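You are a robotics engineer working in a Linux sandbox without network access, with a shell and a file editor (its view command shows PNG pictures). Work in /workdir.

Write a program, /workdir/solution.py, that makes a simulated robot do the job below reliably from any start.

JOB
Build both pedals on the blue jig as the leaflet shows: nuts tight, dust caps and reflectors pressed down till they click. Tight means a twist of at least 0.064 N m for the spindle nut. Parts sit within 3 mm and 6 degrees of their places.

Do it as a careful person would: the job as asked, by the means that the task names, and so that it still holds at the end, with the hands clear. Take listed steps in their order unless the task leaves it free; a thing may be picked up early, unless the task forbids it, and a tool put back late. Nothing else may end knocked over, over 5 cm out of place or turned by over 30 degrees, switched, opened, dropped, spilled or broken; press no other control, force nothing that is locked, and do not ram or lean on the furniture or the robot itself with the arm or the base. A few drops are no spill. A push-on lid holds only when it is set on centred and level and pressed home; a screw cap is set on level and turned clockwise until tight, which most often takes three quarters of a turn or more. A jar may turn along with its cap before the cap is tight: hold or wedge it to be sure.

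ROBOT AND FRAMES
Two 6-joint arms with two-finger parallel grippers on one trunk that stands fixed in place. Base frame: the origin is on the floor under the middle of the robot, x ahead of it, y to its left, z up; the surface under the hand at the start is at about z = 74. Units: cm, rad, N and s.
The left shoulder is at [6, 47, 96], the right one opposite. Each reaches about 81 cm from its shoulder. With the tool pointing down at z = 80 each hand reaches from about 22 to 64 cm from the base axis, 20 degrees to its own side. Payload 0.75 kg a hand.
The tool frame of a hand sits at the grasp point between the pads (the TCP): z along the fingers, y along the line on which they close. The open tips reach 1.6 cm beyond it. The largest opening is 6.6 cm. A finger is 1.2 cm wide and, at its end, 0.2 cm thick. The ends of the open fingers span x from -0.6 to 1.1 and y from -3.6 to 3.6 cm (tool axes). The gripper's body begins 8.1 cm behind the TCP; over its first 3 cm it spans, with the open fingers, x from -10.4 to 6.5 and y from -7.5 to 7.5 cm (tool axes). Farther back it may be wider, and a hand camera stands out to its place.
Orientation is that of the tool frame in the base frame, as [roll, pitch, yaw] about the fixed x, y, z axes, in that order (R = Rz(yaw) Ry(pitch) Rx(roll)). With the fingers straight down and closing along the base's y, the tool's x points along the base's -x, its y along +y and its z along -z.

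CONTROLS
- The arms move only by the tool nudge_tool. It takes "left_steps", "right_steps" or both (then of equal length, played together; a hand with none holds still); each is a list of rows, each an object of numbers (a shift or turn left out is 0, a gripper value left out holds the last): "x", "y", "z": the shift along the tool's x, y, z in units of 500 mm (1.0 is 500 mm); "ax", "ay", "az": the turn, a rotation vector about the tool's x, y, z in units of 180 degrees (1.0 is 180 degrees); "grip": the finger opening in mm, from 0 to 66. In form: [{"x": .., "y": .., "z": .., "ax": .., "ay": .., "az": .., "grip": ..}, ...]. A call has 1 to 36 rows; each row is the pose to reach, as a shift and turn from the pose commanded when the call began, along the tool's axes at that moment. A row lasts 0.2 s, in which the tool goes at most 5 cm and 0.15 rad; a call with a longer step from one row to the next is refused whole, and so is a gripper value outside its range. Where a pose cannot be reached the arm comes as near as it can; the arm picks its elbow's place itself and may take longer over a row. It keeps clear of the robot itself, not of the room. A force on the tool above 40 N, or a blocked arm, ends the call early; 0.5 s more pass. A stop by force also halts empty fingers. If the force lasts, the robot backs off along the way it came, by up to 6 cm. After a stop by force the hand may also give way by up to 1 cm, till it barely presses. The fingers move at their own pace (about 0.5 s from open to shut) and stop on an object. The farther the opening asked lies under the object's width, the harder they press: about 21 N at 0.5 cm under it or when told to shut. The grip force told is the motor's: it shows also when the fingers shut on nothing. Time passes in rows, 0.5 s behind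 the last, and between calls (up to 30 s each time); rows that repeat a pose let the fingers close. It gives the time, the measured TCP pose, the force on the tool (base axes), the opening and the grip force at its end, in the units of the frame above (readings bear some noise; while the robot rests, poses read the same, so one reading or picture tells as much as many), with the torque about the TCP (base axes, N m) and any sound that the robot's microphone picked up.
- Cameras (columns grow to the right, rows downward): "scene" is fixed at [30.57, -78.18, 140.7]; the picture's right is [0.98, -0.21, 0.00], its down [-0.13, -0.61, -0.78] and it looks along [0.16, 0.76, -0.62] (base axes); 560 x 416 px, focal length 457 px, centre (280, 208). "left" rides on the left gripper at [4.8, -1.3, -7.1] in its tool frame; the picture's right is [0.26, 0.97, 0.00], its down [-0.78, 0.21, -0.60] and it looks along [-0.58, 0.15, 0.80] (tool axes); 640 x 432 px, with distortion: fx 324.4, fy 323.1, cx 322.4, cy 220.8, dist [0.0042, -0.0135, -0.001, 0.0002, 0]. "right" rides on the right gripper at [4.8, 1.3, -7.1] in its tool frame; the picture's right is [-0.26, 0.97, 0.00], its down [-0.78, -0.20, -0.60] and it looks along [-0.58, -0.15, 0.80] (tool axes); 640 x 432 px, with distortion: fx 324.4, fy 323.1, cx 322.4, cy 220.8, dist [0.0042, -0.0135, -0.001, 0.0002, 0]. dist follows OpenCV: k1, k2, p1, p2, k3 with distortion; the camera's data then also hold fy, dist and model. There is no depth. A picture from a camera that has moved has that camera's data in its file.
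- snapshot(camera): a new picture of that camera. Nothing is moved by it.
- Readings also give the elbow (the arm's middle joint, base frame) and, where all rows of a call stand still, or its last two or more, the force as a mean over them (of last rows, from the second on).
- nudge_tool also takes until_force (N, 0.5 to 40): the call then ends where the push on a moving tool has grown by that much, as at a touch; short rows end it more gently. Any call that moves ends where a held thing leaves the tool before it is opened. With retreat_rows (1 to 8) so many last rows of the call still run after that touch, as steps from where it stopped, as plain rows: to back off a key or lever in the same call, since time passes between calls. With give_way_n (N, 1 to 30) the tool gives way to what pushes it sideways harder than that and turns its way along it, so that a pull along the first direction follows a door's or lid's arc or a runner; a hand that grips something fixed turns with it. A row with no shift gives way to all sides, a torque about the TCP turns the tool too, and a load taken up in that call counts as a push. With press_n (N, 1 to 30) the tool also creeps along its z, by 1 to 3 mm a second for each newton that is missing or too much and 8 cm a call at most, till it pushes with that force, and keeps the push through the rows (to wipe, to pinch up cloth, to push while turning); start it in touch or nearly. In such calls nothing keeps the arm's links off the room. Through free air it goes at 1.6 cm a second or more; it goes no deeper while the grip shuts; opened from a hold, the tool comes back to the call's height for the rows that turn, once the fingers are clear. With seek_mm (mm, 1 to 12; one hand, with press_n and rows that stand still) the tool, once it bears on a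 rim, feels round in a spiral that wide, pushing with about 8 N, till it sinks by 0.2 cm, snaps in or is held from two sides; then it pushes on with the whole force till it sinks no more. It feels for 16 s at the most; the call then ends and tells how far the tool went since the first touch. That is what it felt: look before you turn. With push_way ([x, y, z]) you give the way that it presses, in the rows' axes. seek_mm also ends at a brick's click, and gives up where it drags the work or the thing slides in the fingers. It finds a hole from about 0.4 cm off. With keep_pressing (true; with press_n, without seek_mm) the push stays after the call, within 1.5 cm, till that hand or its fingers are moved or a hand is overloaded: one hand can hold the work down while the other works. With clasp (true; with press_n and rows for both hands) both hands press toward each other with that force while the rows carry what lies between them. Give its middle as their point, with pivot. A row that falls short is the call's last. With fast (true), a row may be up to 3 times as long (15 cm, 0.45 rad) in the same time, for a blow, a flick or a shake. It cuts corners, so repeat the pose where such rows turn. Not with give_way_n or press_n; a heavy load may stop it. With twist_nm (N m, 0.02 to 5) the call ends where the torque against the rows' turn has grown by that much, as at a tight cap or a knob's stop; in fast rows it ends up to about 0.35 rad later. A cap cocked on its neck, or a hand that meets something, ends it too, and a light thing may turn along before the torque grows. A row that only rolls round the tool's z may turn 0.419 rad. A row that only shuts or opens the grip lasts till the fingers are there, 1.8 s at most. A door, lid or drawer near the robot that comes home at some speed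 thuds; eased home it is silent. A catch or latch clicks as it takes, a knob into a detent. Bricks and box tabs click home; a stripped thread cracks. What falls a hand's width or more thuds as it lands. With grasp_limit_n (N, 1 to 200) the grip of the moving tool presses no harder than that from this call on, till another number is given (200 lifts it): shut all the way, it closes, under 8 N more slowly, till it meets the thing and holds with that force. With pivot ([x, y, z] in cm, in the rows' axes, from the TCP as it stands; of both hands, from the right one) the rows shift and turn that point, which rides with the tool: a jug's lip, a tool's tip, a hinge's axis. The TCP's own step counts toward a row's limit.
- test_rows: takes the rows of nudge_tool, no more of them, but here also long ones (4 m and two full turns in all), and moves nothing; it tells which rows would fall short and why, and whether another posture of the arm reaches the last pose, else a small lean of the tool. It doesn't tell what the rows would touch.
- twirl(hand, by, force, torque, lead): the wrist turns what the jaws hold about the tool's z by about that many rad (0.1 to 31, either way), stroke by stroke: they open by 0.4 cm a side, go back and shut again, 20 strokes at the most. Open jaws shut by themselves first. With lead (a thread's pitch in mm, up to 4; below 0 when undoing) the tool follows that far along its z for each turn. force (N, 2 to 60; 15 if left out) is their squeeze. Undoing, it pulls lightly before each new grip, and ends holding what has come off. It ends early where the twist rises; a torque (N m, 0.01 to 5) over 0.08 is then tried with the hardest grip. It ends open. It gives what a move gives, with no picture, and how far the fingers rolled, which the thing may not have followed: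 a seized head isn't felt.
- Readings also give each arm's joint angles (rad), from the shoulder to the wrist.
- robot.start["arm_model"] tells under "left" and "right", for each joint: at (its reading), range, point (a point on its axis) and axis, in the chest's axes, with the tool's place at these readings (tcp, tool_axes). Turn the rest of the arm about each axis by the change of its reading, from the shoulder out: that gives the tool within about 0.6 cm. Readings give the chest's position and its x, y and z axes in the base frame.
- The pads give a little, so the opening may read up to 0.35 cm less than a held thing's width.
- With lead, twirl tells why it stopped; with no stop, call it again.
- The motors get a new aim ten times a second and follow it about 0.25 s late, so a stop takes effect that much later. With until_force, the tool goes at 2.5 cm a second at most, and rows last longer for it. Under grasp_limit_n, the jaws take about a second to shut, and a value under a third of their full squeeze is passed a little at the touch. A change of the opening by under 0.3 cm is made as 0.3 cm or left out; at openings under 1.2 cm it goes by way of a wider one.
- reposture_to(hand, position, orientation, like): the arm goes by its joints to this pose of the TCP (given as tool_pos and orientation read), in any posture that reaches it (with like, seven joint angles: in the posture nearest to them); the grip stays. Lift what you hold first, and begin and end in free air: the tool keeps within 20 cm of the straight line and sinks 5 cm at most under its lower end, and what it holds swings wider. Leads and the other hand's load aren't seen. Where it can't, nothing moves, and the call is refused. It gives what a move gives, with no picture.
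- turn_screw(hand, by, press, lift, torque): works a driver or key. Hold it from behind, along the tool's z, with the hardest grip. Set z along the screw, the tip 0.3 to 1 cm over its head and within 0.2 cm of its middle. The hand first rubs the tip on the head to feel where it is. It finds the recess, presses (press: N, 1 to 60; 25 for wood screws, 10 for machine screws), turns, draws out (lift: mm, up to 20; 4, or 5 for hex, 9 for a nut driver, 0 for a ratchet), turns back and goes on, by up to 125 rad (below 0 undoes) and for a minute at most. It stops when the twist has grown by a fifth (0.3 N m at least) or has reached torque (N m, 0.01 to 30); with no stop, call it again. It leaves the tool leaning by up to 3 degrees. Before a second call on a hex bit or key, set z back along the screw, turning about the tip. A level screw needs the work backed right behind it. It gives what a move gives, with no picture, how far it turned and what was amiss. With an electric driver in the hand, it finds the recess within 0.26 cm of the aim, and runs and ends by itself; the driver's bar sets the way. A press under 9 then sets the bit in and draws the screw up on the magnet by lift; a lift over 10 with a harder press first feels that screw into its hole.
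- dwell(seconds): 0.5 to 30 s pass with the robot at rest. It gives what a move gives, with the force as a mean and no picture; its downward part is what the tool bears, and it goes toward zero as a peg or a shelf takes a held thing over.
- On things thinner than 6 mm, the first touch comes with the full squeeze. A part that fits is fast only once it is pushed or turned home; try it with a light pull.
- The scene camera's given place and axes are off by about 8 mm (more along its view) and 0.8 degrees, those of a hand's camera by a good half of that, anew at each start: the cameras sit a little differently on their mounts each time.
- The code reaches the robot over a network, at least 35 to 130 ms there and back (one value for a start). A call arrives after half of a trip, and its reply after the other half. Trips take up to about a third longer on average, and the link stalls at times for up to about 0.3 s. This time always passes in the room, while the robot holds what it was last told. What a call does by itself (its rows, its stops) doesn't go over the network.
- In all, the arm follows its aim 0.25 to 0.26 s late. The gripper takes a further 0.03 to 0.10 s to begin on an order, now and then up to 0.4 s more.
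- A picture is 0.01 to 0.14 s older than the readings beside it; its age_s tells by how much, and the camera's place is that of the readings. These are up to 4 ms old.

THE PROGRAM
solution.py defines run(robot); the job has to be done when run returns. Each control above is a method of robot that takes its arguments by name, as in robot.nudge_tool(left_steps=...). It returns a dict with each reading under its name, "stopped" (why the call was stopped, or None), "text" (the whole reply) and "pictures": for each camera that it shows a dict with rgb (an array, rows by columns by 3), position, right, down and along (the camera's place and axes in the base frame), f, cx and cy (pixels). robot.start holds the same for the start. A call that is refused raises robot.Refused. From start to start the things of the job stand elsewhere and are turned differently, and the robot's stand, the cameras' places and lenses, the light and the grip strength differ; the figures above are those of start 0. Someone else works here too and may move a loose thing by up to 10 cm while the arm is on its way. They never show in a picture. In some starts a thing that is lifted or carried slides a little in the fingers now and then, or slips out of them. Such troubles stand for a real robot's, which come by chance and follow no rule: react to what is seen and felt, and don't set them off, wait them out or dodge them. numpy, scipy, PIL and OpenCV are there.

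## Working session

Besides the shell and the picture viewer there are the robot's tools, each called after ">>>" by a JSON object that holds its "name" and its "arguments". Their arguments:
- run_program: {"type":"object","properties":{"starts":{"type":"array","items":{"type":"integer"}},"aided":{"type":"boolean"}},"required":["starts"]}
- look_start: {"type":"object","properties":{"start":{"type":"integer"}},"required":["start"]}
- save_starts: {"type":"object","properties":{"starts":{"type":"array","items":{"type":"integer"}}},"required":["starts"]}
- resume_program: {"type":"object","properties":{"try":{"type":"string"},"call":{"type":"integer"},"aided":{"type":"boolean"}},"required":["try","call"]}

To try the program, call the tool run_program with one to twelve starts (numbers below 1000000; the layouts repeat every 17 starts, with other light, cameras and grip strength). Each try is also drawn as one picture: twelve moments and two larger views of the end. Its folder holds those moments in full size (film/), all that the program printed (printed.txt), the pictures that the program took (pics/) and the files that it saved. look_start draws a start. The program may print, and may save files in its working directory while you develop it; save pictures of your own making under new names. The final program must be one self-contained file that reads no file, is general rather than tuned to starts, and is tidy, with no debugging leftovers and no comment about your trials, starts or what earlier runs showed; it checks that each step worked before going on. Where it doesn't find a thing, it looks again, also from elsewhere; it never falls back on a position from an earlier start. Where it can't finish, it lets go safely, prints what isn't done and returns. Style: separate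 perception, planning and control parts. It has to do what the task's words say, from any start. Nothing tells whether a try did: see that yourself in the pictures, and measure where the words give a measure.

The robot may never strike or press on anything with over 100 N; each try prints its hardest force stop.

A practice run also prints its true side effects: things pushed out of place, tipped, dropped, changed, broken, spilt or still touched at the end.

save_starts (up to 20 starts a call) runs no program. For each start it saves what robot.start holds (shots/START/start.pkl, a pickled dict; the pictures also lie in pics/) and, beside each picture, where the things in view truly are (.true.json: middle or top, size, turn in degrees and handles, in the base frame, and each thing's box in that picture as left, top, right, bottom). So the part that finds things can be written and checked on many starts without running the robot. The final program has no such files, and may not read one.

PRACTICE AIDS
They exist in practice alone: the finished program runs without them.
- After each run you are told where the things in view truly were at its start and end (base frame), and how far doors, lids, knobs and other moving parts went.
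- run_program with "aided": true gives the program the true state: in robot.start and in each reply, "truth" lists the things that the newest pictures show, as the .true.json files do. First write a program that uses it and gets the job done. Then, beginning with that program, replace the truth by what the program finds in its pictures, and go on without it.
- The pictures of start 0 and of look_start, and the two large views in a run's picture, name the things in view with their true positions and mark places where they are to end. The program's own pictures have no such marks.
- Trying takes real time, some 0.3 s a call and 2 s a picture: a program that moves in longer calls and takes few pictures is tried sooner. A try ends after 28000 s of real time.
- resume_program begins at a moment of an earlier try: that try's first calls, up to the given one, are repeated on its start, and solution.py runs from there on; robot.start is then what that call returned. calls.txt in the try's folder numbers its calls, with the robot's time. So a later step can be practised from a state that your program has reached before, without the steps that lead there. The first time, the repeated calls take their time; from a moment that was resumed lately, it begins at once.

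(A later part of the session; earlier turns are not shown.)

```bash
cd /workdir; cat src/p9_skills.py
```

```text
# ======================================================================================
# Control: what one hand does with the parts
# ======================================================================================

THIN = ('seal', 'washer', 'reflector')
GUIDED = 0.5
ON_SHOULDER = 1.05
STROKE = 48 * DEG
NUT_SQUEEZE = 20
NUT_GAPS = (1.05, 1.37)
TIGHT = 0.08


class Worker:
    """The skills of one arm. Each checks its own result and raises a Mishap where that is wrong."""

    TOUCH, JAMMED, BLOCKED = 3.5, 5.5, 16.0
    SLIPS = (spread([0.015, 0.005, 0.015], [0.15, 0.5, 0.15]), spread([0.15, 0.02, 0.15], [1, 5, 1]),
             spread([0.5, 0.03, 0.5], [2, 14, 2]))
    SHIFTS = (spread([0.02, 0.02, 0], [0, 0, 0.3]), spread([0.3, 0.3, 0.03], [1, 1, 5]))

    def __init__(self, robot, scene, planner, hand):
        self.scene, self.planner, self.hand, self.arm = scene, planner, hand, Arm(robot, hand)
        self.load, self.load_gap, self.parked = None, 0.0, False

    # ----- moving and looking

    def _check(self, done):
        if self.load and self.hand.gap < 0.4 * self.load_gap:
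            part, self.load = self.load, None
            part.lose()
            raise Mishap(f'the {part.name} has left the fingers')
        if not done:
            raise Mishap(f'the {self.hand.name} arm was stopped')

    def move(self, target, step=2.5, **options):
        self._check(self.arm.move(target, step, **options))

    def travel(self, target, grip=None):
        self.parked = False
        path = self.planner.route(self.hand, target, max(self.hand.gap, grip or 0), self.load)
        self._check(self.arm.follow(path, grip=grip))

    def settle(self, target, point, across=0.08, height=0.08, tries=6):
        """Trims until a point of the tool is where it is at a target pose, or the tool is blocked."""
        for _ in range(tries):
            error = apply(target, point) - apply(self.hand.tool.pose, point)
            if np.hypot(*error[:2]) < across and abs(error[2]) < height or np.linalg.norm(self.hand.force) > self.BLOCKED:
                break
            self._check(self.arm.edge(point, 0.7 * error[:2], -0.7 * error[2] * (abs(error[2]) > height)))

    def back_off(self, way):
        """Draws the empty fingers back along themselves."""
        target = backed(self.hand.tool.pose, way)
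        if self.hand.reaches(target):
            self.arm.move(target, 1.2)

    def park(self):
        if not self.parked:
            spot = np.array([31, 53 * self.hand.side, 103])
            options = [pose(spot, tool_axes(0.25 * self.hand.side, 0.25) @ rz(roll * DEG)) for roll in range(0, 360, 20)]
            self.travel(min(filter(self.hand.reaches, options),
                            key=lambda tool: abs(self.hand.joints_for(tool)[5] - 0.8 * self.hand.joints[5])))
            self.parked = True

    def look(self, skip=None, spun=None):
        """Takes a picture, and fits to it the load, a body that may have spun, and the fixed things."""
        view = self.scene.view(self.hand)
        if self.load:
            grip = pose(apply(self.load.pose, self.load.grasp.point), self.hand.tool.pose[:3, :3])
            view.track(self.load, self.SLIPS, grip)
        if spun:
            self.scene.follow_spin(view, spun)
        self.scene.anchor(view, [skip, spun])
        return view

    # ----- taking and putting down

    def inspect(self, part, grasp):
        """Goes near a part and finds out exactly how it stands."""
        self.travel(self.planner.grasp_pose(part.pose, grasp, 1), grasp.opening)
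        view = self.look(part)
        self.scene.check_loose(view, part)
        if part.parent:
            self._sight(part, view)
        elif not self.scene.spot(part, [view], part.centre, 18):
            raise Mishap(f'the {part.name} is no longer there')

    def _sight(self, part, view):
        """Fits a part that is about to be taken; it is gone if neither its edges nor its colours show."""
        support = view.track(part, self.SHIFTS, pose(part.centre), 0.4)
        if support < 0.4 and view.count > 12 and (support < 0.15 or view.presence(part) < 0.85):
            part.lose()
            raise Mishap(f'the {part.name} is no longer there')

    def pick(self, part, grasp):
        def target(share=0.0):
            return self.planner.grasp_pose(part.pose, grasp, share)

        pad, planned, before = apply(inverse(grasp.tool), grasp.point), target(), target(0.6)
        self.travel(before, grasp.opening)
        try:
            self._sight(part, self.look(part))
            self.move(target(0.3), 1.2)
            self._sight(part, self.look(part))
            self.move(raised(target(0.04), 0.25), 0.8)
            self.settle(raised(target(), 0.25), pad, 0.12, 0.2, 3)
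            self._sight(part, self.look(part))
            self.settle(raised(target(), -0.15 * (part.parent is None and part.name in THIN)), pad)
            self.arm.grip(0, 2, grasp_limit_n=GRIP_LIMITS.get(part.name, 200))
            if not max(0.12, grasp.width - 0.36) < self.hand.gap < grasp.width + 0.3:
                self.arm.grip(grasp.opening)
                part.loosen(self.SHIFTS[1], pose(part.centre))
                raise Mishap(f'the fingers missed the {part.name}')
            self._lift(part, grasp)
        except Mishap:
            part.failures.append(planned)
            self.arm.move(before, 1.2)
            raise

    def _lift(self, part, grasp):
        """Lifts a gripped part clear. If it jams in its holder and takes the tray along, both are put back."""
        tray, gripped = part.parent, self.hand.tool.pose
        self._take_up(part, grasp)
        self.move(raised(gripped, LIFT), 0.6)
        if tray and self.hand.force[2] < -self.JAMMED and self.scene.view(self.hand).match([tray])[0] < 0.3:
            self.move(gripped, 0.4, free=False)
            self._let_go().reset(tray, part.home, self.SHIFTS[0])
            part.state = 'free'
            tray.loosen(SHOVES[0])
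            raise Mishap(f'the {part.name} jams in its holder')
        self.look()

    def _take_up(self, part, grasp):
        """From now on the part rides with the tool, centred and squared by the pads."""
        tool, tray = self.hand.tool, part.parent
        part.attach(tool)
        part.local = part.local @ pose(grasp.point, turn(grasp.skew)) @ pose(-grasp.point)
        part.loosen(spread([0.05, 0.15, 0.05], 1.5 + np.linalg.norm(grasp.skew) / DEG / 4), pose(apply(part.pose, grasp.point), tool.pose[:3, :3]))
        local, rows = part.seen_from(tool)
        self.scene.belief.observe([(rows[:3] - skew(local[:3, :3] @ grasp.point) @ rows[3:])[1], -(skew(local[:3, 2]) @ rows[3:])[1]],
                                  [-apply(local, grasp.point)[1], -local[1, 2]], np.array([0.02, DEG]))
        part.state, part.holder, part.grasp = 'held', self.hand, grasp
        self.load, self.load_gap = part, self.hand.gap
        if tray:
            tray.loosen(spread([0.08, 0.08, 0], [0, 0, 0.3]))

    def _let_go(self):
        part, self.load = self.load, None
        self.arm.grip(max(part.grasp.width + 1.0, 1.6))
        part.holder = None
        return part

    def set_down(self, goal):
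        """Puts the load on the table."""
        def target(height):
            tool = goal @ inverse(self.load.local)
            return raised(tool, height + max(0, TABLE - apply(tool, PAD)[:, 2].min()))

        self.travel(target(LIFT))
        self.look()
        self.move(target(0.5), 0.6)
        self.settle(target(0.4), self.load.local[:3, 3], 0.3, 0.15, 3)
        for height in (0.0, -0.25, -0.5):
            self.move(target(height), 0.3, free=False)
            if self.hand.force[2] > self.TOUCH:
                break
        self.move(target(0), 0.3, free=False)
        part = self._let_go()
        part.reset(None, goal, self.SHIFTS[1])
        part.state = 'free'
        self.back_off(STAND_OFF)
        if not self.scene.spot(part, [self.look(part)], part.centre, 18):
            raise Mishap(f'the {part.name} did not stay where it was put')

    # ----- fitting

    def _offset(self, place):
        """How far the load lies beside the way into its place, and the height of its foot there. What counts is
        the point that meets the rim or, once the place guides the load, the point that the fingers hold."""
        local = inverse(place.base.pose) @ self.load.pose
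        depth = place.fit.entry - local[2, 3]
        along = self.load.grasp.point[2] if depth > GUIDED else max(depth, 0)
        beside = (apply(local, along * EZ) - place.local(0)[:3, 3]) * [1, 1, 0]
        return place.base.pose[:3, :3] @ beside, local[2, 3]

    def _feel(self, place, rise=0.0):
        """The offset as a picture shows it while the load may be moving the pedal, and how far that is lifted."""
        place.pedal.rock(0 if place.kind == 'spindle' else 1.2, rise)
        self.look(spun=place.pedal.body)
        found = *self._offset(place), place.pedal.sway.local[2, 3]
        place.pedal.rock(0)
        return found

    def _caught(self, place, target):
        """Whether the nut has caught its thread: lifted a little, it then takes the spindle along."""
        for aim in (0.35, 0.55, 0.75):
            self.move(target(place.fit.entry + aim), 0.6, free=False)
            if self._offset(place)[1] > place.fit.entry + 0.25:
                break
        _, height, rise = self._feel(place, 0.3)
        return rise > max(0.2, height - place.fit.entry + 0.25)

    def _sink(self, place, target, aim):
        """Lowers the load until it is deep enough to let go, or bears on something."""
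        fit, stride = place.fit, 0.9
        while aim > fit.release - 0.8:
            aim = max(aim - stride, fit.release) if aim > fit.release else aim - 0.25
            self.move(target(aim), 0.3 if stride < 1 else 0.4, free=False, rest=0)
            height = self._offset(place)[1]
            if height < fit.release + 0.15 or (self.hand.force[2] > self.TOUCH and height - aim > 0.25) or height - aim > 1:
                return
            stride = 0.3 if height - aim > 0.25 or height > fit.entry - 0.3 else 1.2

    def _twists(self, place, start, span):
        """Turns about the socket, in small steps from a start to either side, for which there is room and reach."""
        pivot, tool, steps = place.pose(0), self.hand.tool.pose, []
        for way in (1, -1):
            for angle in way * np.arange(3, span + 1, 3) * DEG:
                turned = pivot @ pose(axes=rz(angle)) @ inverse(pivot) @ tool
                if not self.hand.reaches(turned) or self.planner.room(self.hand, turned, self.hand.gap)[0] < 0.8:
                    break
                steps.append(start + angle)
            steps += steps[-2::-1] if way > 0 else []
        return steps + [start]

    def insert(self, place, goal):
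        """Lowers the load into its place. Where it meets a rim it is lifted off, moved over and lowered again.
        The tool keeps the load upright until that is guided; from then on the load may pivot in the pads.
        A spindle that bears on its shoulder is twisted until it sinks."""
        def target(height):
            upright, held = place.pose(height, yaw + twist), self.load.grasp.point
            axes = (upright @ inverse(self.load.local if hold is None else hold))[:3, :3]
            return pose(apply(upright, held) + lead - axes @ apply(self.load.local, held), axes)

        fit, yaw, clicks = place.fit, place.yaw_of(goal), self.arm.clicks
        hold, lead, twist = None, np.zeros(3), 0.0
        self.travel(target(fit.entry + 1.6))
        self.look(spun=place.pedal.body)
        height = fit.entry
        self.move(target(height + 0.9), 0.6)
        self.look()
        for hop in range(18):
            self.move(target(height + 0.4), 0.6, free=False, rest=0)
            if hop == 0:
                lead -= 0.7 * self._feel(place)[0]
            before = self.load.local if hold is None else hold
            self._sink(place, target, height + 0.4)
            beside, height, _ = self._feel(place)
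            place.clicked = place.kind in SNAPS and self.arm.clicks > clicks
            deep = height < fit.deep + 0.025 * hop * (place.kind in SNAPS)
            inside = place.clicked or deep and np.linalg.norm(beside) < fit.snug * (1 + hop / 8)
            if self._caught(place, target) if place.kind == 'nut' and not (inside and hop > 8) else inside:
                break
            lead = np.clip(lead - 0.5 * beside, -0.6, 0.6)
            hold = before if height < fit.entry - GUIDED else None
            if place.kind == 'spindle' and height < ON_SHOULDER:
                for twist in self._twists(place, twist, 33 if hop % 4 == 3 else 9):
                    self.move(target(height - 0.6), 0.6, free=False, rest=0)
                    if self._offset(place)[1] < height - 0.3:
                        height -= 0.6
                        break
        else:
            self.move(target(fit.entry + 1.6), 0.6, free=False)
            raise Mishap(f'the {place.kind} does not go in')
        hold = before
        self.move(target(height), 0.3, free=False)
        self._leave(place, yaw)

    def _leave(self, place, yaw):
        """Lets go of the load and sees that it has come to rest in its place."""
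        part = self._let_go()
        place.take(yaw)
        place.pedal.seat.loosen(spread([0.02, 0.02, 0], [0.1, 0.1, 0]))
        for way in (3.5, 3.0):
            self.back_off(way)
            if self.scene.confirms(self.look(part, place.pedal.body), part):
                return
        part.lose()
        raise Mishap(f'the {part.name} is not in its place')

    # ----- working on what is built

    def press(self, part, pedal, axes):
        """Presses a part's top with shut fingertips, ever harder, and tells whether it clicked.
        The push aims at the socket, so that it doesn't rock the spindle."""
        def target(height):
            return raised(pad_pose(apply(part.pose, part.shape.points[:, 2].max() * EZ), axes, 0.02), height)

        tip, clicks, on_top = pad_point(axes, 0.02), self.arm.clicks, True
        self.travel(target(2))
        self.arm.grip(0, grasp_limit_n=200)
        self.look(spun=pedal.body)
        self.move(target(0.6), 0.6)
        self.look(spun=pedal.body)
        self.settle(target(0.35), tip, 0.08, 0.15, 4)
        self.settle(target(-0.15), tip, tries=3)
        touch, way = self.hand.tool.pose, unit(pedal.seat.position - apply(target(0), tip))
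        for force in range(16, SNAPS[part.name].force + 1, 8):
            done = self.arm.push(touch, tip, way, [*np.linspace(5, force, 1 + force // 5), force, force, force / 2, 4])
            beside = apply(self.hand.tool.pose, tip) - apply(target(0), tip)
            on_top = beside[2] > -0.3 and np.hypot(*beside[:2]) < 0.6
            if self.arm.clicks > clicks or not (done and on_top):
                break
        self.move(target(2), 0.8)
        if self.arm.clicks == clicks and not on_top:
            raise Mishap(f'the fingertips slid off the {part.name}')
        return self.arm.clicks > clicks

    def sweep(self, body, by, end, axes):
        """Pushes the body round on its spindle by an angle."""
        def target(angle):
            return push_pose(body.pose, angle, np.sign(by), end, axes)

        start = -RUN_UP * np.sign(by)
        self.travel(raised(target(start), 3))
        self.arm.grip(0, grasp_limit_n=200)
        before = body.local
        self.look(spun=body)
        by -= turn_vector(body.local[:3, :3] @ before[:3, :3].T)[2]
        self.move(target(start), 0.8)
        self.settle(target(start), FINGER_TIP * EZ, 0.3, 0.15, 3)
        angles = np.linspace(start, by, 2 + int(abs(by - start) / (4 * DEG)))
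        last = target(by + start / 3)
        self._check(self.arm.follow([self.hand.joints_for(target(angle)) for angle in angles[1:]], free=False))
        body.local = body.local @ pose(axes=rz(by))
        self.move(raised(last, 3), 0.8)
        self.look(spun=body)

    def _twist(self, idle):
        """How much harder than in idle strokes the fingers twist; a high reading is repeated, as one alone is noisy."""
        if len(idle) < 5:
            return 0.0
        readings = [self.hand.torque[2] - np.median(idle)]
        while len(readings) < 5 and np.mean(readings) > TIGHT / 2:
            self.arm.wait()
            readings.append(self.hand.torque[2] - np.median(idle))
        return np.mean(readings)

    def _stroke(self, target, step, idle):
        """Grips the nut and turns it on in steps, small ones once it resists; tells whether it got tight."""
        done, turned = self.arm.grip(0, grasp_limit_n=NUT_SQUEEZE), 0.0
        while self.hand.gap > NUT_GAPS[0]:
            self._check(done)
            twist = self._twist(idle)
            resists = twist > TIGHT / 2
            if twist < TIGHT and turned >= STROKE + 12 * DEG * resists:
                idle += [] if resists else [self.hand.torque[2]]
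                break
            ahead = turned + 6 * DEG if resists else min(turned + step, STROKE)
            angles = np.linspace(turned, ahead, 2 + int((ahead - turned) / (8.1 * DEG)))[1:]
            done = self.arm.follow([self.hand.joints_for(raised(target(angle), -0.15)) for angle in angles], free=False, rest=0)
            if twist >= TIGHT and turned > 0:
                return True
            turned = ahead
        return False

    def tighten(self, nut, pedal, axes, idle):
        """Runs the nut down in strokes until the fingers twist it hard enough; idle gathers the twist of free strokes.
        The fingers grip lower after sliding off the nut, and higher while their gap is that of the washer under it."""
        def target(turned):
            middle = max(nut.local[2, 3] + 0.3, NUT_HOME + 0.5) + lift
            return pad_pose(apply(pedal.sway.pose, middle * EZ), rz(-turned) @ axes, 0.4)

        lift, wide, missed = 0.0, 0, 0
        self.travel(backed(target(0), 4), 2.3)
        self.look(spun=pedal.body)
        self.move(backed(target(0), 1.5), 1.2)
        for stroke in range(70):
            if stroke % 4 == 0 or missed:
                nut.loosen(spread([0, 0, 0.03], [0, 0, 15]))
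                view = self.look(spun=pedal.body)
                if missed > 2 and not self.scene.confirms(view, nut):
                    nut.lose()
                    raise Mishap('the nut has come off')
            self.move(target(0), 2.9)
            self.settle(target(0), pad_point(axes, 0.4), 0.15, 0.1, 4)
            near = nut.local[2, 3] < NUT_HOME + 0.14
            try:
                tight, gap = self._stroke(target, STROKE / 4 if near else STROKE, idle), self.hand.gap
            finally:
                self.arm.grip(2.3)
            if tight:
                return
            wide, missed = (wide + 1) * (gap > NUT_GAPS[1]), (missed + 1) * (gap < NUT_GAPS[0])
            lift = np.clip(lift + 0.05 * (wide > 3) - 0.08 * (missed > 0), -0.3, 0.2)
            if not missed:
                closing = (inverse(pedal.sway.pose) @ self.hand.tool.pose)[:2, 1]
                nut.local = pose(max(nut.local[2, 3] - NUT_PITCH / 6, NUT_HOME) * EZ, rz(math.atan2(*closing[::-1])))
        raise Mishap('the nut does not get tight')
```

```bash
cd /workdir; cat src/p6_scene.py
```

```text
# ======================================================================================
# Perception: finding the things
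# ======================================================================================

PALETTE = ('table', 'wood', 'jig', 'green', 'orange', 'black', 'white')
TELLTALE = {'body': 'green', 'cap': 'black', 'seal': 'black', 'reflector': 'orange'}
HEADED = ('spindle', 'body', 'cap', 'reflector')
BACKDROPS = {'table': 0.05, 'wood': 0.12, 'jig': 0.25, 'plate': 0.14}
TABLE_AREA = np.array([[22.0, -60.0], [92.0, 60.0]])
CELL = 0.4
FARTHEST = 74.0
SPINS = tuple(spread(0.003, [0.03, 0.03, degrees]) for degrees in (1.5, 6, 14))
SHOVES = (spread([0.5, 0.5, 0], [0, 0, 2]), spread([1.5, 1.5, 0], [0, 0, 6]))
LEVEL, LEANING = spread([0.4, 0.4, 0.04], [1, 1, 8]), spread(0.4, 8)

# A pose that a loose part may have, with its agreement with the views and the doubt about it.
Guess = collections.namedtuple('Guess', 'agreement pose doubt')


class Mishap(Exception):
    """A step went wrong; the text says how."""


def grown(mask, pixels):
    return cv2.dilate(mask.astype(np.uint8), np.ones((2 * pixels + 1,) * 2, np.uint8)) > 0


def table_grid(height):
    return np.stack(np.meshgrid(*(np.arange(low, high, CELL) for low, high in TABLE_AREA.T), [float(height)], indexing='ij'), -1)[:, :, 0]


def on_table(points):
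    return np.all((points[..., :2] > TABLE_AREA[0]) & (points[..., :2] < TABLE_AREA[1]), axis=-1)


class HandView(View):
    """A picture by a hand's camera, with the colour class of each pixel and what the fingers leave free."""

    def __init__(self, picture, hand, things):
        super().__init__(picture, hand.camera, things + hand.fingers)
        self.hand, self.reading, self.gap = hand, camera_pose(picture) @ inverse(hand.mount), hand.gap
        self.recall()
        self.fit(hand.fingers)

    def recall(self, things=None):
        """Puts the hand back, in the belief, to where it took this picture, and takes up things found since."""
        self.hand.moved_to(self.reading, self.gap)
        if things is not None:
            self.things = things + self.hand.fingers
        return self

    def free(self):
        covered = sum(self.silhouette(finger.shape.solids, finger.pose) for finger in self.hand.fingers)
        return ~grown(covered, 8)

    def classes(self):
        """Each pixel's place in the palette; the table tells the light's colour."""
        smooth = cv2.GaussianBlur(self.features, (0, 0), 0.8)
        table = self.free & (np.abs(smooth - NOMINAL[COLOUR_ID['table']]) < [0.45, 0.12, 0.17]).all(2)
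        if table.mean() > 0.03:
            smooth -= (np.median(smooth[table], axis=0) - NOMINAL[COLOUR_ID['table']]) * [1, 0.6, 0.6]
        errors = [np.square(smooth - NOMINAL[COLOUR_ID[name]]) @ np.float32([0.3, 1, 1]) for name in PALETTE]
        return np.argmin(errors, axis=0).astype(np.uint8)

    def coloured(self, name):
        return self.free & (self.classes == PALETTE.index(name))

    def _backdrop(self):
        """The colour of the bare top that each pixel should show, or -1 where a known thing is in the way."""
        expected = np.where(on_table(self.on_level(np.indices(self.size).T, TABLE)), COLOUR_ID['table'], -1)
        solids = [(thing, k, thing.pose) for thing in self.things for k in range(len(thing.shape.solids))]
        for thing, k, place in sorted(solids, key=lambda one: apply(one[2], one[0].shape.solids[one[1]])[:, 2].max()):
            solid = thing.shape.solids[k]
            expected[self.silhouette([solid], place) > 0] = -1
            if (thing.name, k) in (('tray', 0), ('jig', 0), ('jig', 1)):
                expected[self.silhouette([solid[solid[:, 2] == solid[:, 2].max()]], place) > 0] = thing.shape.colours[k]
        return expected

    def evidence(self, kind):
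        """Per pixel, from 1 where a part of a kind seems to show to -1 where a bare top does; 0 where that can't be told.
        A part with no colour of its own shows by differing from the top around it by more than that top varies."""
        expected, smooth = self._backdrop(), cv2.GaussianBlur(self.features, (0, 0), 1.0)
        result = np.zeros(expected.shape, np.float32)
        for name, variation in BACKDROPS.items():
            area = self.free & ~grown(expected != COLOUR_ID[name], 3)
            if kind in TELLTALE:
                result[area] = (2.0 * self.coloured(TELLTALE[kind])[area] - 1) * ((name, TELLTALE[kind]) != ('plate', 'black'))
            elif area.any():
                filled = np.where(area[..., None], self.rgb, np.median(self.rgb[area], axis=0).astype(np.uint8))
                change = (smooth - colour_features(cv2.medianBlur(filled, 51)))[area]
                change[:, 0] *= np.where(change[:, 0] > 0, 0.7, 0.3)
                result[area] = np.clip(2 * np.linalg.norm(change, axis=1) / variation - 2, -0.6, 1)
        return cv2.GaussianBlur(result, (0, 0), 1.0)

    def shading_errors(self, spindle, rolls):
        """How badly each roll of a spindle explains the light across its shoulder: even on the flats, smooth elsewhere."""
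        eye, across = apply(inverse(spindle.pose), self.camera.position), np.linspace(-0.93, 0.93, 60)
        angles = math.atan2(eye[1], eye[0]) + np.arcsin(across)
        points = np.array([[SHOULDER_RADIUS * rz(angle)[:, 0] + z * EZ for angle in angles] for z in np.linspace(1.4, 1.75, 12)])
        pixels = self.pixels(apply(spindle.pose, points)).astype(np.float32)
        light, errors = cv2.remap(self.features, pixels, None, cv2.INTER_LINEAR).mean(0), []
        for roll in rolls:
            flats = [np.clip(0.5 + (np.cos(angles - roll) * end - math.cos(HALF_FLAT)) / 0.05, 0, 1) for end in (1, -1)]
            terms = np.column_stack([*flats, np.vander(across, 5) * (1 - sum(flats))[:, None]])
            errors.append(np.sum((light - terms @ np.linalg.lstsq(terms, light, rcond=1e-4)[0]) ** 2))
        return np.log(np.array(errors) + 1e-4)


class Hunt:
    """Searches the evidence of some views for the poses of a part that agree with it best."""

    def __init__(self, scene, part, views):
        self.shape, self.ways, self.rng = part.shape, RESTS[part.name] + LANDINGS[part.name], np.random.default_rng(0)
        self.maps = [(view, view.recall(scene.things).camera.pose, view.evidence(part.name)) for view in views]
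        self.points = self.rng.permutation(part.shape.surface(part.shape.radius / 8)[len(part.shape.points):])[:70] - part.shape.middle
        self.faces = 2 / np.ptp(part.shape.points, axis=0) / np.sum(1 / np.ptp(part.shape.points, axis=0))
        self.grid = table_grid(0)
        self.grid[..., 2] = scene.level_at(self.grid.reshape(-1, 3)).reshape(self.grid.shape[:2])

    def _levels(self, points):
        cells = np.clip(np.round((points[..., :2] - TABLE_AREA[0]) / CELL), 0, np.subtract(self.grid.shape[:2], 1)).astype(int)
        return self.grid[cells[..., 0], cells[..., 1], 2]

    def _evidence(self, points):
        """For each view that may show some rows of points, its place and its evidence at them."""
        middle = points.mean((0, 1))
        for view, camera, evidence in self.maps:
            if np.ptp(points[..., 1]) > 60 or view.inside(view.project(apply(inverse(camera), middle)), -120):
                pixels = view.project(apply(inverse(camera), points)).astype(np.float32)
                yield camera[:3, 3], cv2.remap(evidence, pixels, None, cv2.INTER_LINEAR)

    def agreement(self, middles, axes):
        """How much evidence each of many poses covers, less a toll for sinking into a top or hovering over it."""
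        points = middles[:, None] + self.points @ axes.transpose(0, 2, 1)
        heights = np.sort(points[..., 2] - self._levels(points), axis=1)
        toll = np.maximum(-heights[:, 2] - 0.1, 0) * 0.3 + np.maximum(heights[:, 0] - 0.2, 0) * 0.06
        return sum(evidence.mean(1) * (np.abs(np.einsum('ij,ijk->ik', unit(middles - eye), axes)) @ self.faces)
                   for eye, evidence in self._evidence(points)) - toll

    def _seeds(self, near, within):
        """The points on or over the tops where the views agree most that something is."""
        layers = np.array([self.grid + share * self.shape.radius * EZ for share in (0.1, 0.4, 1)])
        values = np.array([cv2.blur(sum(evidence for _, evidence in self._evidence(layer)), (2, 2)) for layer in layers])
        values[:, (np.linalg.norm((self.grid - near)[..., :2], axis=2) > within) | (self.grid[..., 0] > FARTHEST)] = 0
        for _ in range(8):
            best = np.unravel_index(np.argmax(values), values.shape)
            if values[best] < 0.25:
                return
            yield layers[best]
            values[np.linalg.norm((layers - layers[best])[..., :2], axis=3) < max(self.shape.radius * 0.7, 2)] = 0

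    def _evolve(self, middles, axes, level):
        """Improves poses by ever smaller random changes, on their level or in all ways, and gives the best."""
        for size in (1, 1, 0.7, 0.5, 0.35, 0.25, 0.15):
            scores = self.agreement(middles, axes)
            best = np.argsort(-scores)[:10][np.arange(240) % 10]
            shifts, turns = self.rng.normal(size=(2, 240, 3)) * size * (np.arange(240) >= 10)[:, None]
            shifts, turns = (shifts * [1, 1, 0], turns * EZ) if level else (shifts, turns)
            middles = middles[best] + shifts * (0.3 + 0.1 * self.shape.radius)
            axes = Rotation.from_rotvec(turns * 0.25).as_matrix() @ axes[best]
        return Guess(scores.max(), pose(middles[0] - axes[0] @ self.shape.middle, axes[0]), LEVEL if level else LEANING)

    def guesses(self, near, within):
        """The poses near a point that agree best, the best first."""
        found = []
        for seed, way in itertools.product(self._seeds(near, within), self.ways):
            axes = Rotation.from_rotvec(np.outer(self.rng.uniform(0, 2 * math.pi, 600), EZ)).as_matrix() @ way
            middles = seed - np.einsum('ijk,ik->ij', axes, self.rng.choice(self.points, 600))
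            middles[:, 2] = self._levels(middles) + apply(resting(self.shape, way, 0 * EZ), self.shape.middle)[2]
            found.append(self._evolve(middles, axes, True))
            if self._levels(middles).max() > TABLE or self._levels(seed + 2 * self.shape.radius * unit(middles - seed)).max() > TABLE:
                found.append(self._evolve(middles, axes, False))
        return sorted((guess for guess in found if guess.agreement > 0.1), key=lambda guess: -guess.agreement)

    def leads(self, near, within):
        """The best poses at a few separate spots."""
        leads = []
        for guess in self.guesses(near, within):
            if all(np.linalg.norm(apply(guess.pose - lead, self.shape.middle)[:2]) > self.shape.radius + 2 for lead in leads):
                leads.append(guess.pose)
        return leads[:3]


def best_patch(views, colour, level, patch, rim, yaws, allowed=lambda places: True):
    """The pose on the table at which a patch of a colour, with other colours in a rim round it, fits the views best.
    Patch and rim are rectangles given by two corners."""
    grid = table_grid(level)
    votes, seen = np.zeros(grid.shape[:2]), np.zeros(grid.shape[:2])
    for view in views:
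        pixels = view.recall().pixels(grid).astype(np.float32)
        visible, coloured = (cv2.remap(mask.astype(np.uint8), pixels, None, cv2.INTER_NEAREST)
                             for mask in (view.free, view.coloured(colour)))
        votes, seen = votes + 2.0 * coloured - visible, seen + visible
    span = np.arange(-62, 63) * CELL
    best = (-np.inf, None)
    for yaw in yaws:
        local = np.stack(np.meshgrid(span, span, indexing='ij'), -1) @ rz(yaw)[:2, :2]
        inner, outer = (np.all((local > corners[0]) & (local < corners[1]), axis=2) for corners in (patch, rim))
        score = cv2.filter2D(votes / (seen + 0.5), -1, 2.0 * inner - outer, borderType=cv2.BORDER_CONSTANT)
        place = np.unravel_index(np.argmax(np.where(allowed(grid), score, -np.inf)), score.shape)
        best = max(best, (score[place] / outer.sum(), pose(grid[place], rz(yaw))), key=lambda pair: pair[0])
    return best


class Part(Thing):
    """A part of a pedal. Its state is 'lost', 'free', 'held' or 'built'; a held one has a holder and a grasp.
    Most have a home on a tray. Failures are the tool's poses at which it could not be taken."""

    def __init__(self, belief, kind):
        super().__init__(belief, kind, SHAPES[kind], None, pose(), spread(0, 0))
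        self.state, self.holder, self.grasp = 'lost', None, None
        self.tray, self.home, self.failures = None, None, []

    @property
    def centre(self):
        return apply(self.pose, self.shape.middle)

    def lose(self):
        self.attach(None)
        self.state, self.holder = 'lost', None


class Pedal:
    """One socket of the jig. A spindle rocks in it under a push, so all that is built rides on a frame that may sway."""

    def __init__(self, jig, side):
        self.side, self.body = side, None
        self.seat = Frame(jig.belief, jig, pose((0, side * SOCKET_Y, SOCKET_FLOOR)), spread(0.03, [0.4, 0.4, 0]))
        self.sway = Frame(jig.belief, self.seat, pose(), spread(0, 0))

    def rock(self, degrees, rise=0.0):
        """Expects the spindle upright and seated, give or take an angle and a height."""
        self.sway.reset(self.seat, pose(), spread([degrees / 60, degrees / 60, degrees / 30 + rise], [degrees, degrees, 0]))

    @property
    def yaw(self):
        """The body's turn against the jig's own axes; in line with the jig it is a quarter turn."""
        return math.atan2(self.body.local[1, 0], self.body.local[0, 0])


class Scene:
    """The hands, the fixed things and the parts, as far as they are known."""

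    def __init__(self, robot):
        self.robot, self.belief = robot, Belief()
        self.hands = [Hand(self.belief, name, robot.start) for name in ('left', 'right')]
        self.jig = Thing(self.belief, 'jig', jig_shape(), None, pose(), spread(0, 0))
        self.leaflet = Thing(self.belief, 'leaflet', leaflet_shape(), None, pose(), spread(0, 0))
        self.trays = {side: Thing(self.belief, 'tray', tray_shape(side), None, pose(), spread(0, 0)) for side in (1, -1)}
        self.kits = {side: [Part(self.belief, name.strip(' 12')) for name in (*TRAY_PLACES, 'body', 'cap')] for side in (1, -1)}
        self.parts = self.kits[1] + self.kits[-1]
        self.pedals = {side: Pedal(self.jig, side) for side in (1, -1)}
        self.fixed = []

    @property
    def floor(self):
        """The height over which only known things stand."""
        return TABLE if self.fixed else TABLE + 16

    @property
    def things(self):
        return self.fixed + [part for part in self.parts if part.state != 'lost']

    def view(self, hand):
        return HandView(self.robot.snapshot(camera=hand.name)['pictures'][hand.name], hand, self.things)

    @contextlib.contextmanager
    def recalling(self):
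        """Lets older views be used, and afterwards puts the hands back where they are."""
        yield
        for hand in self.hands:
            hand.moved_to(hand.latest, hand.gap)

    @contextlib.contextmanager
    def imagining(self, moves):
        """Lets parts stand elsewhere for a while; each move is a part, a parent frame and a pose in it."""
        before = [(part, part.parent, part.local) for part, _, _ in moves]
        for part, parent, local in moves:
            part.parent, part.local = parent, local
        yield
        for part, parent, local in before:
            part.parent, part.local = parent, local

    def group(self, base):
        """A fixed thing with the parts that stand in it."""
        def root(frame):
            return root(frame.parent) if frame.parent else frame
        return [thing for thing in self.things if root(thing) is base]

    def anchor(self, view, skip=()):
        """Fits the jig and the trays with what they hold, which also tells where the hand is. A tray may have been shoved."""
        supports = []
        for base in (self.jig, *self.trays.values()):
            supports.append((view.fit([thing for thing in self.group(base) if thing not in skip]), view.count))
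            if base is not self.jig and supports[-1][0] < 0.25 and view.count > 150:
                view.track(base, SHOVES, pose(apply(base.pose, base.shape.middle)), 0.65)
        return sum(support * count for support, count in supports) / (sum(count for _, count in supports) + 1)

    def lay_out(self, views):
        """Finds the jig, the trays with their parts and the leaflet in views from above; tells whether it did."""
        rough = spread([1.0, 1.0, 0.01], [0.01, 0.01, 3])
        score, place = best_patch(views, 'jig', TABLE + JIG_TOP, ((-1.8, -9.2), (1.8, 9.2)), ((-4, -12), (4, 12)),
                                  np.arange(-88, 90, 4) * DEG)
        self.jig.reset(None, shifted(place, -JIG_TOP * EZ), rough)
        for side, tray in self.trays.items():
            found, place = best_patch(views, 'wood', TABLE + TRAY_HEIGHT, ((-11.5, -12.5), (11.5, 12.5)), ((-14, -15), (14, 15)),
                                      np.arange(-45, 46, 3) * DEG, lambda at: side * (at[..., 1] - self.jig.position[1]) > 5)
            tray.reset(None, place @ pose(-tray.shape.centres[0] * [1, 1, 0]), rough)
            score = min(score, found)
            for part, at in zip(self.kits[side], TRAY_PLACES.values()):
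                yaw = {'nut': 30, 'reflector': 90}.get(part.name, 0) * DEG
                part.reset(tray, pose(np.multiply(at, [1, side, 1]), rz(yaw)), spread([0.06, 0.06, 0.02], [0.5, 0.5, 2]))
                part.state, part.tray, part.home = 'free', tray, part.local
        if score < 0.15:
            return False
        self.fixed = [self.jig, *self.trays.values()]
        views = sorted(views, key=lambda view: -np.sum(view.coloured('wood')) - 4 * np.sum(view.coloured('jig')))
        supports = [self.anchor(view.recall(self.things)) for view in views]
        _, place = best_patch(views, 'white', TABLE, ((0, -21), (5, 21)), ((-3, -23), (5, 23)), np.arange(-30, 31, 3) * DEG,
                              lambda at: at[..., 0] > self.jig.position[0] + 5)
        self.leaflet.reset(None, place, rough)
        self.fixed.append(self.leaflet)
        for view in views:
            view.recall(self.things).fit([self.leaflet])
        return np.median(supports) > 0.5

    def level_at(self, points):
        """The height of the table, tray or jig under each point."""
        levels = np.full(len(points), TABLE)
        for thing, solid in ((self.trays[1], 0), (self.trays[-1], 0), (self.jig, 0), (self.jig, 1)):
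            corners, local = thing.shape.solids[solid], apply(inverse(thing.pose), points)
            over = np.all((local > corners.min(0))[:, :2] & (local < corners.max(0))[:, :2], axis=1)
            levels[over] = thing.position[2] + corners[:, 2].max()
        return levels

    def _fit_guess(self, part, guess, views):
        """Fits a guess to the views that show most of it; gives the mean support and how like the part it looks."""
        part.reset(None, guess.pose, guess.doubt)
        areas = [np.sum(view.recall().silhouette(part.shape.solids, guess.pose) & view.free) for view in views]
        fits = [(view.recall(self.things + [part]).fit([part], 0.3), view.count, view.likeness(part, self.belief.zero()))
                for view in (views[k] for k in np.argsort(areas)[::-1][:3] if areas[k] > 0.15 * max(areas))]
        supports, counts, likenesses = np.reshape(fits, (-1, 3)).T
        return np.array([supports, likenesses]) @ counts / max(counts.sum(), 1) * (counts.sum() >= 14)

    def spot(self, part, views, near=np.zeros(3), within=np.inf):
        """Looks for a loose part as it lay last, in its holder and among what the views leave unexplained.
        Tells whether it was found. A part that is alike at both ends is taken to face up, or else toward the robot."""
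        def merit(guess):
            with self.belief.trying():
                support, likeness = self._fit_guess(part, guess, views)
                agreement = hunt.agreement(part.centre[None], part.pose[None, :3, :3])[0]
            return (support + 0.6 * likeness + 0.6 * agreement / scale - 0.08 * (guess.doubt is LEANING)) * (support > 0.5)

        last, part.state = part.pose, 'lost'
        hunt = Hunt(self, part, views)
        guesses = hunt.guesses(near, within)
        scale = max([0.5] + [guess.agreement for guess in guesses])
        guesses = [guess for guess in guesses[:7] if guess.agreement > 0.4 * scale]
        if on_table(last[:3, 3]) and last[2, 3] < TABLE + 6:
            guesses.append(Guess(0, last, LEVEL))
        guesses += [guess._replace(pose=flipped(part.shape, guess.pose)) for guess in guesses if part.name in HEADED]
        if part.tray and np.linalg.norm(((home := part.tray.pose @ part.home)[:3, 3] - near)[:2]) < within:
            guesses.append(Guess(0, home, LEVEL))
        merits = [merit(guess) for guess in guesses]
        if max(merits, default=0) <= 0:
            return False
        self._fit_guess(part, guesses[np.argmax(merits)], views)
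        if part.name not in HEADED and part.axis @ (EZ - EX / 2) < 0:
            part.local = part.local @ pose(2 * part.shape.middle, INVERTED)
        if part.name == 'spindle':
            self.find_flats(part, views)
        part.state = 'free'
        return True

    @staticmethod
    def find_flats(spindle, views):
        """Rolls a spindle about its axis to where some views show its flats."""
        rolls = np.arange(-90, 90, 2) * DEG
        errors = sum(view.recall().shading_errors(spindle, rolls) for view in views)
        spindle.local = spindle.local @ pose(axes=rz(rolls[np.argmin(errors + 0.01 * np.abs(rolls))]))

    @staticmethod
    def confirms(view, part):
        """Whether a view shows a part where it is thought to be, by its edges and its colours.
        The collar under a seal has the same edges and mirrors dark things, so a seal has to show more clearly."""
        return view.fit([part]) * view.presence(part) > (0.6 if part.name == 'seal' else 0.22)

    def follow_spin(self, view, body):
        """Fits a body that may have turned on its spindle. If it has turned far, the green in the view tells how far."""
        def overlap(by):
            covered = (view.silhouette(body.shape.solids, body.pose @ pose(axes=rz(by))) > 0) & clear
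            return 2 * np.sum(covered & view.coloured('green')) - np.sum(covered)

        if view.track(body, SPINS, body.pose, 0.55) < 0.55:
            before, clear = body.local, view.free.copy()
            for other in self.things:
                if other.name == 'body' and other is not body:
                    clear &= view.silhouette(other.shape.solids, other.pose) == 0
            body.local = before @ pose(axes=rz(max(np.arange(-90, 90, 5) * DEG, key=overlap)))
            if view.track(body, SPINS[1:], body.pose, 0.55) < 0.55:
                body.local = before

    def check_loose(self, view, skip):
        """Gives up the places of loose parts that should show in a view and don't: they have been moved."""
        for part in self.parts:
            if part.state == 'free' and part.parent is None and part is not skip and part.name in TELLTALE:
                if view.fit([part]) < 0.3 and view.count > 45:
                    part.lose()
```

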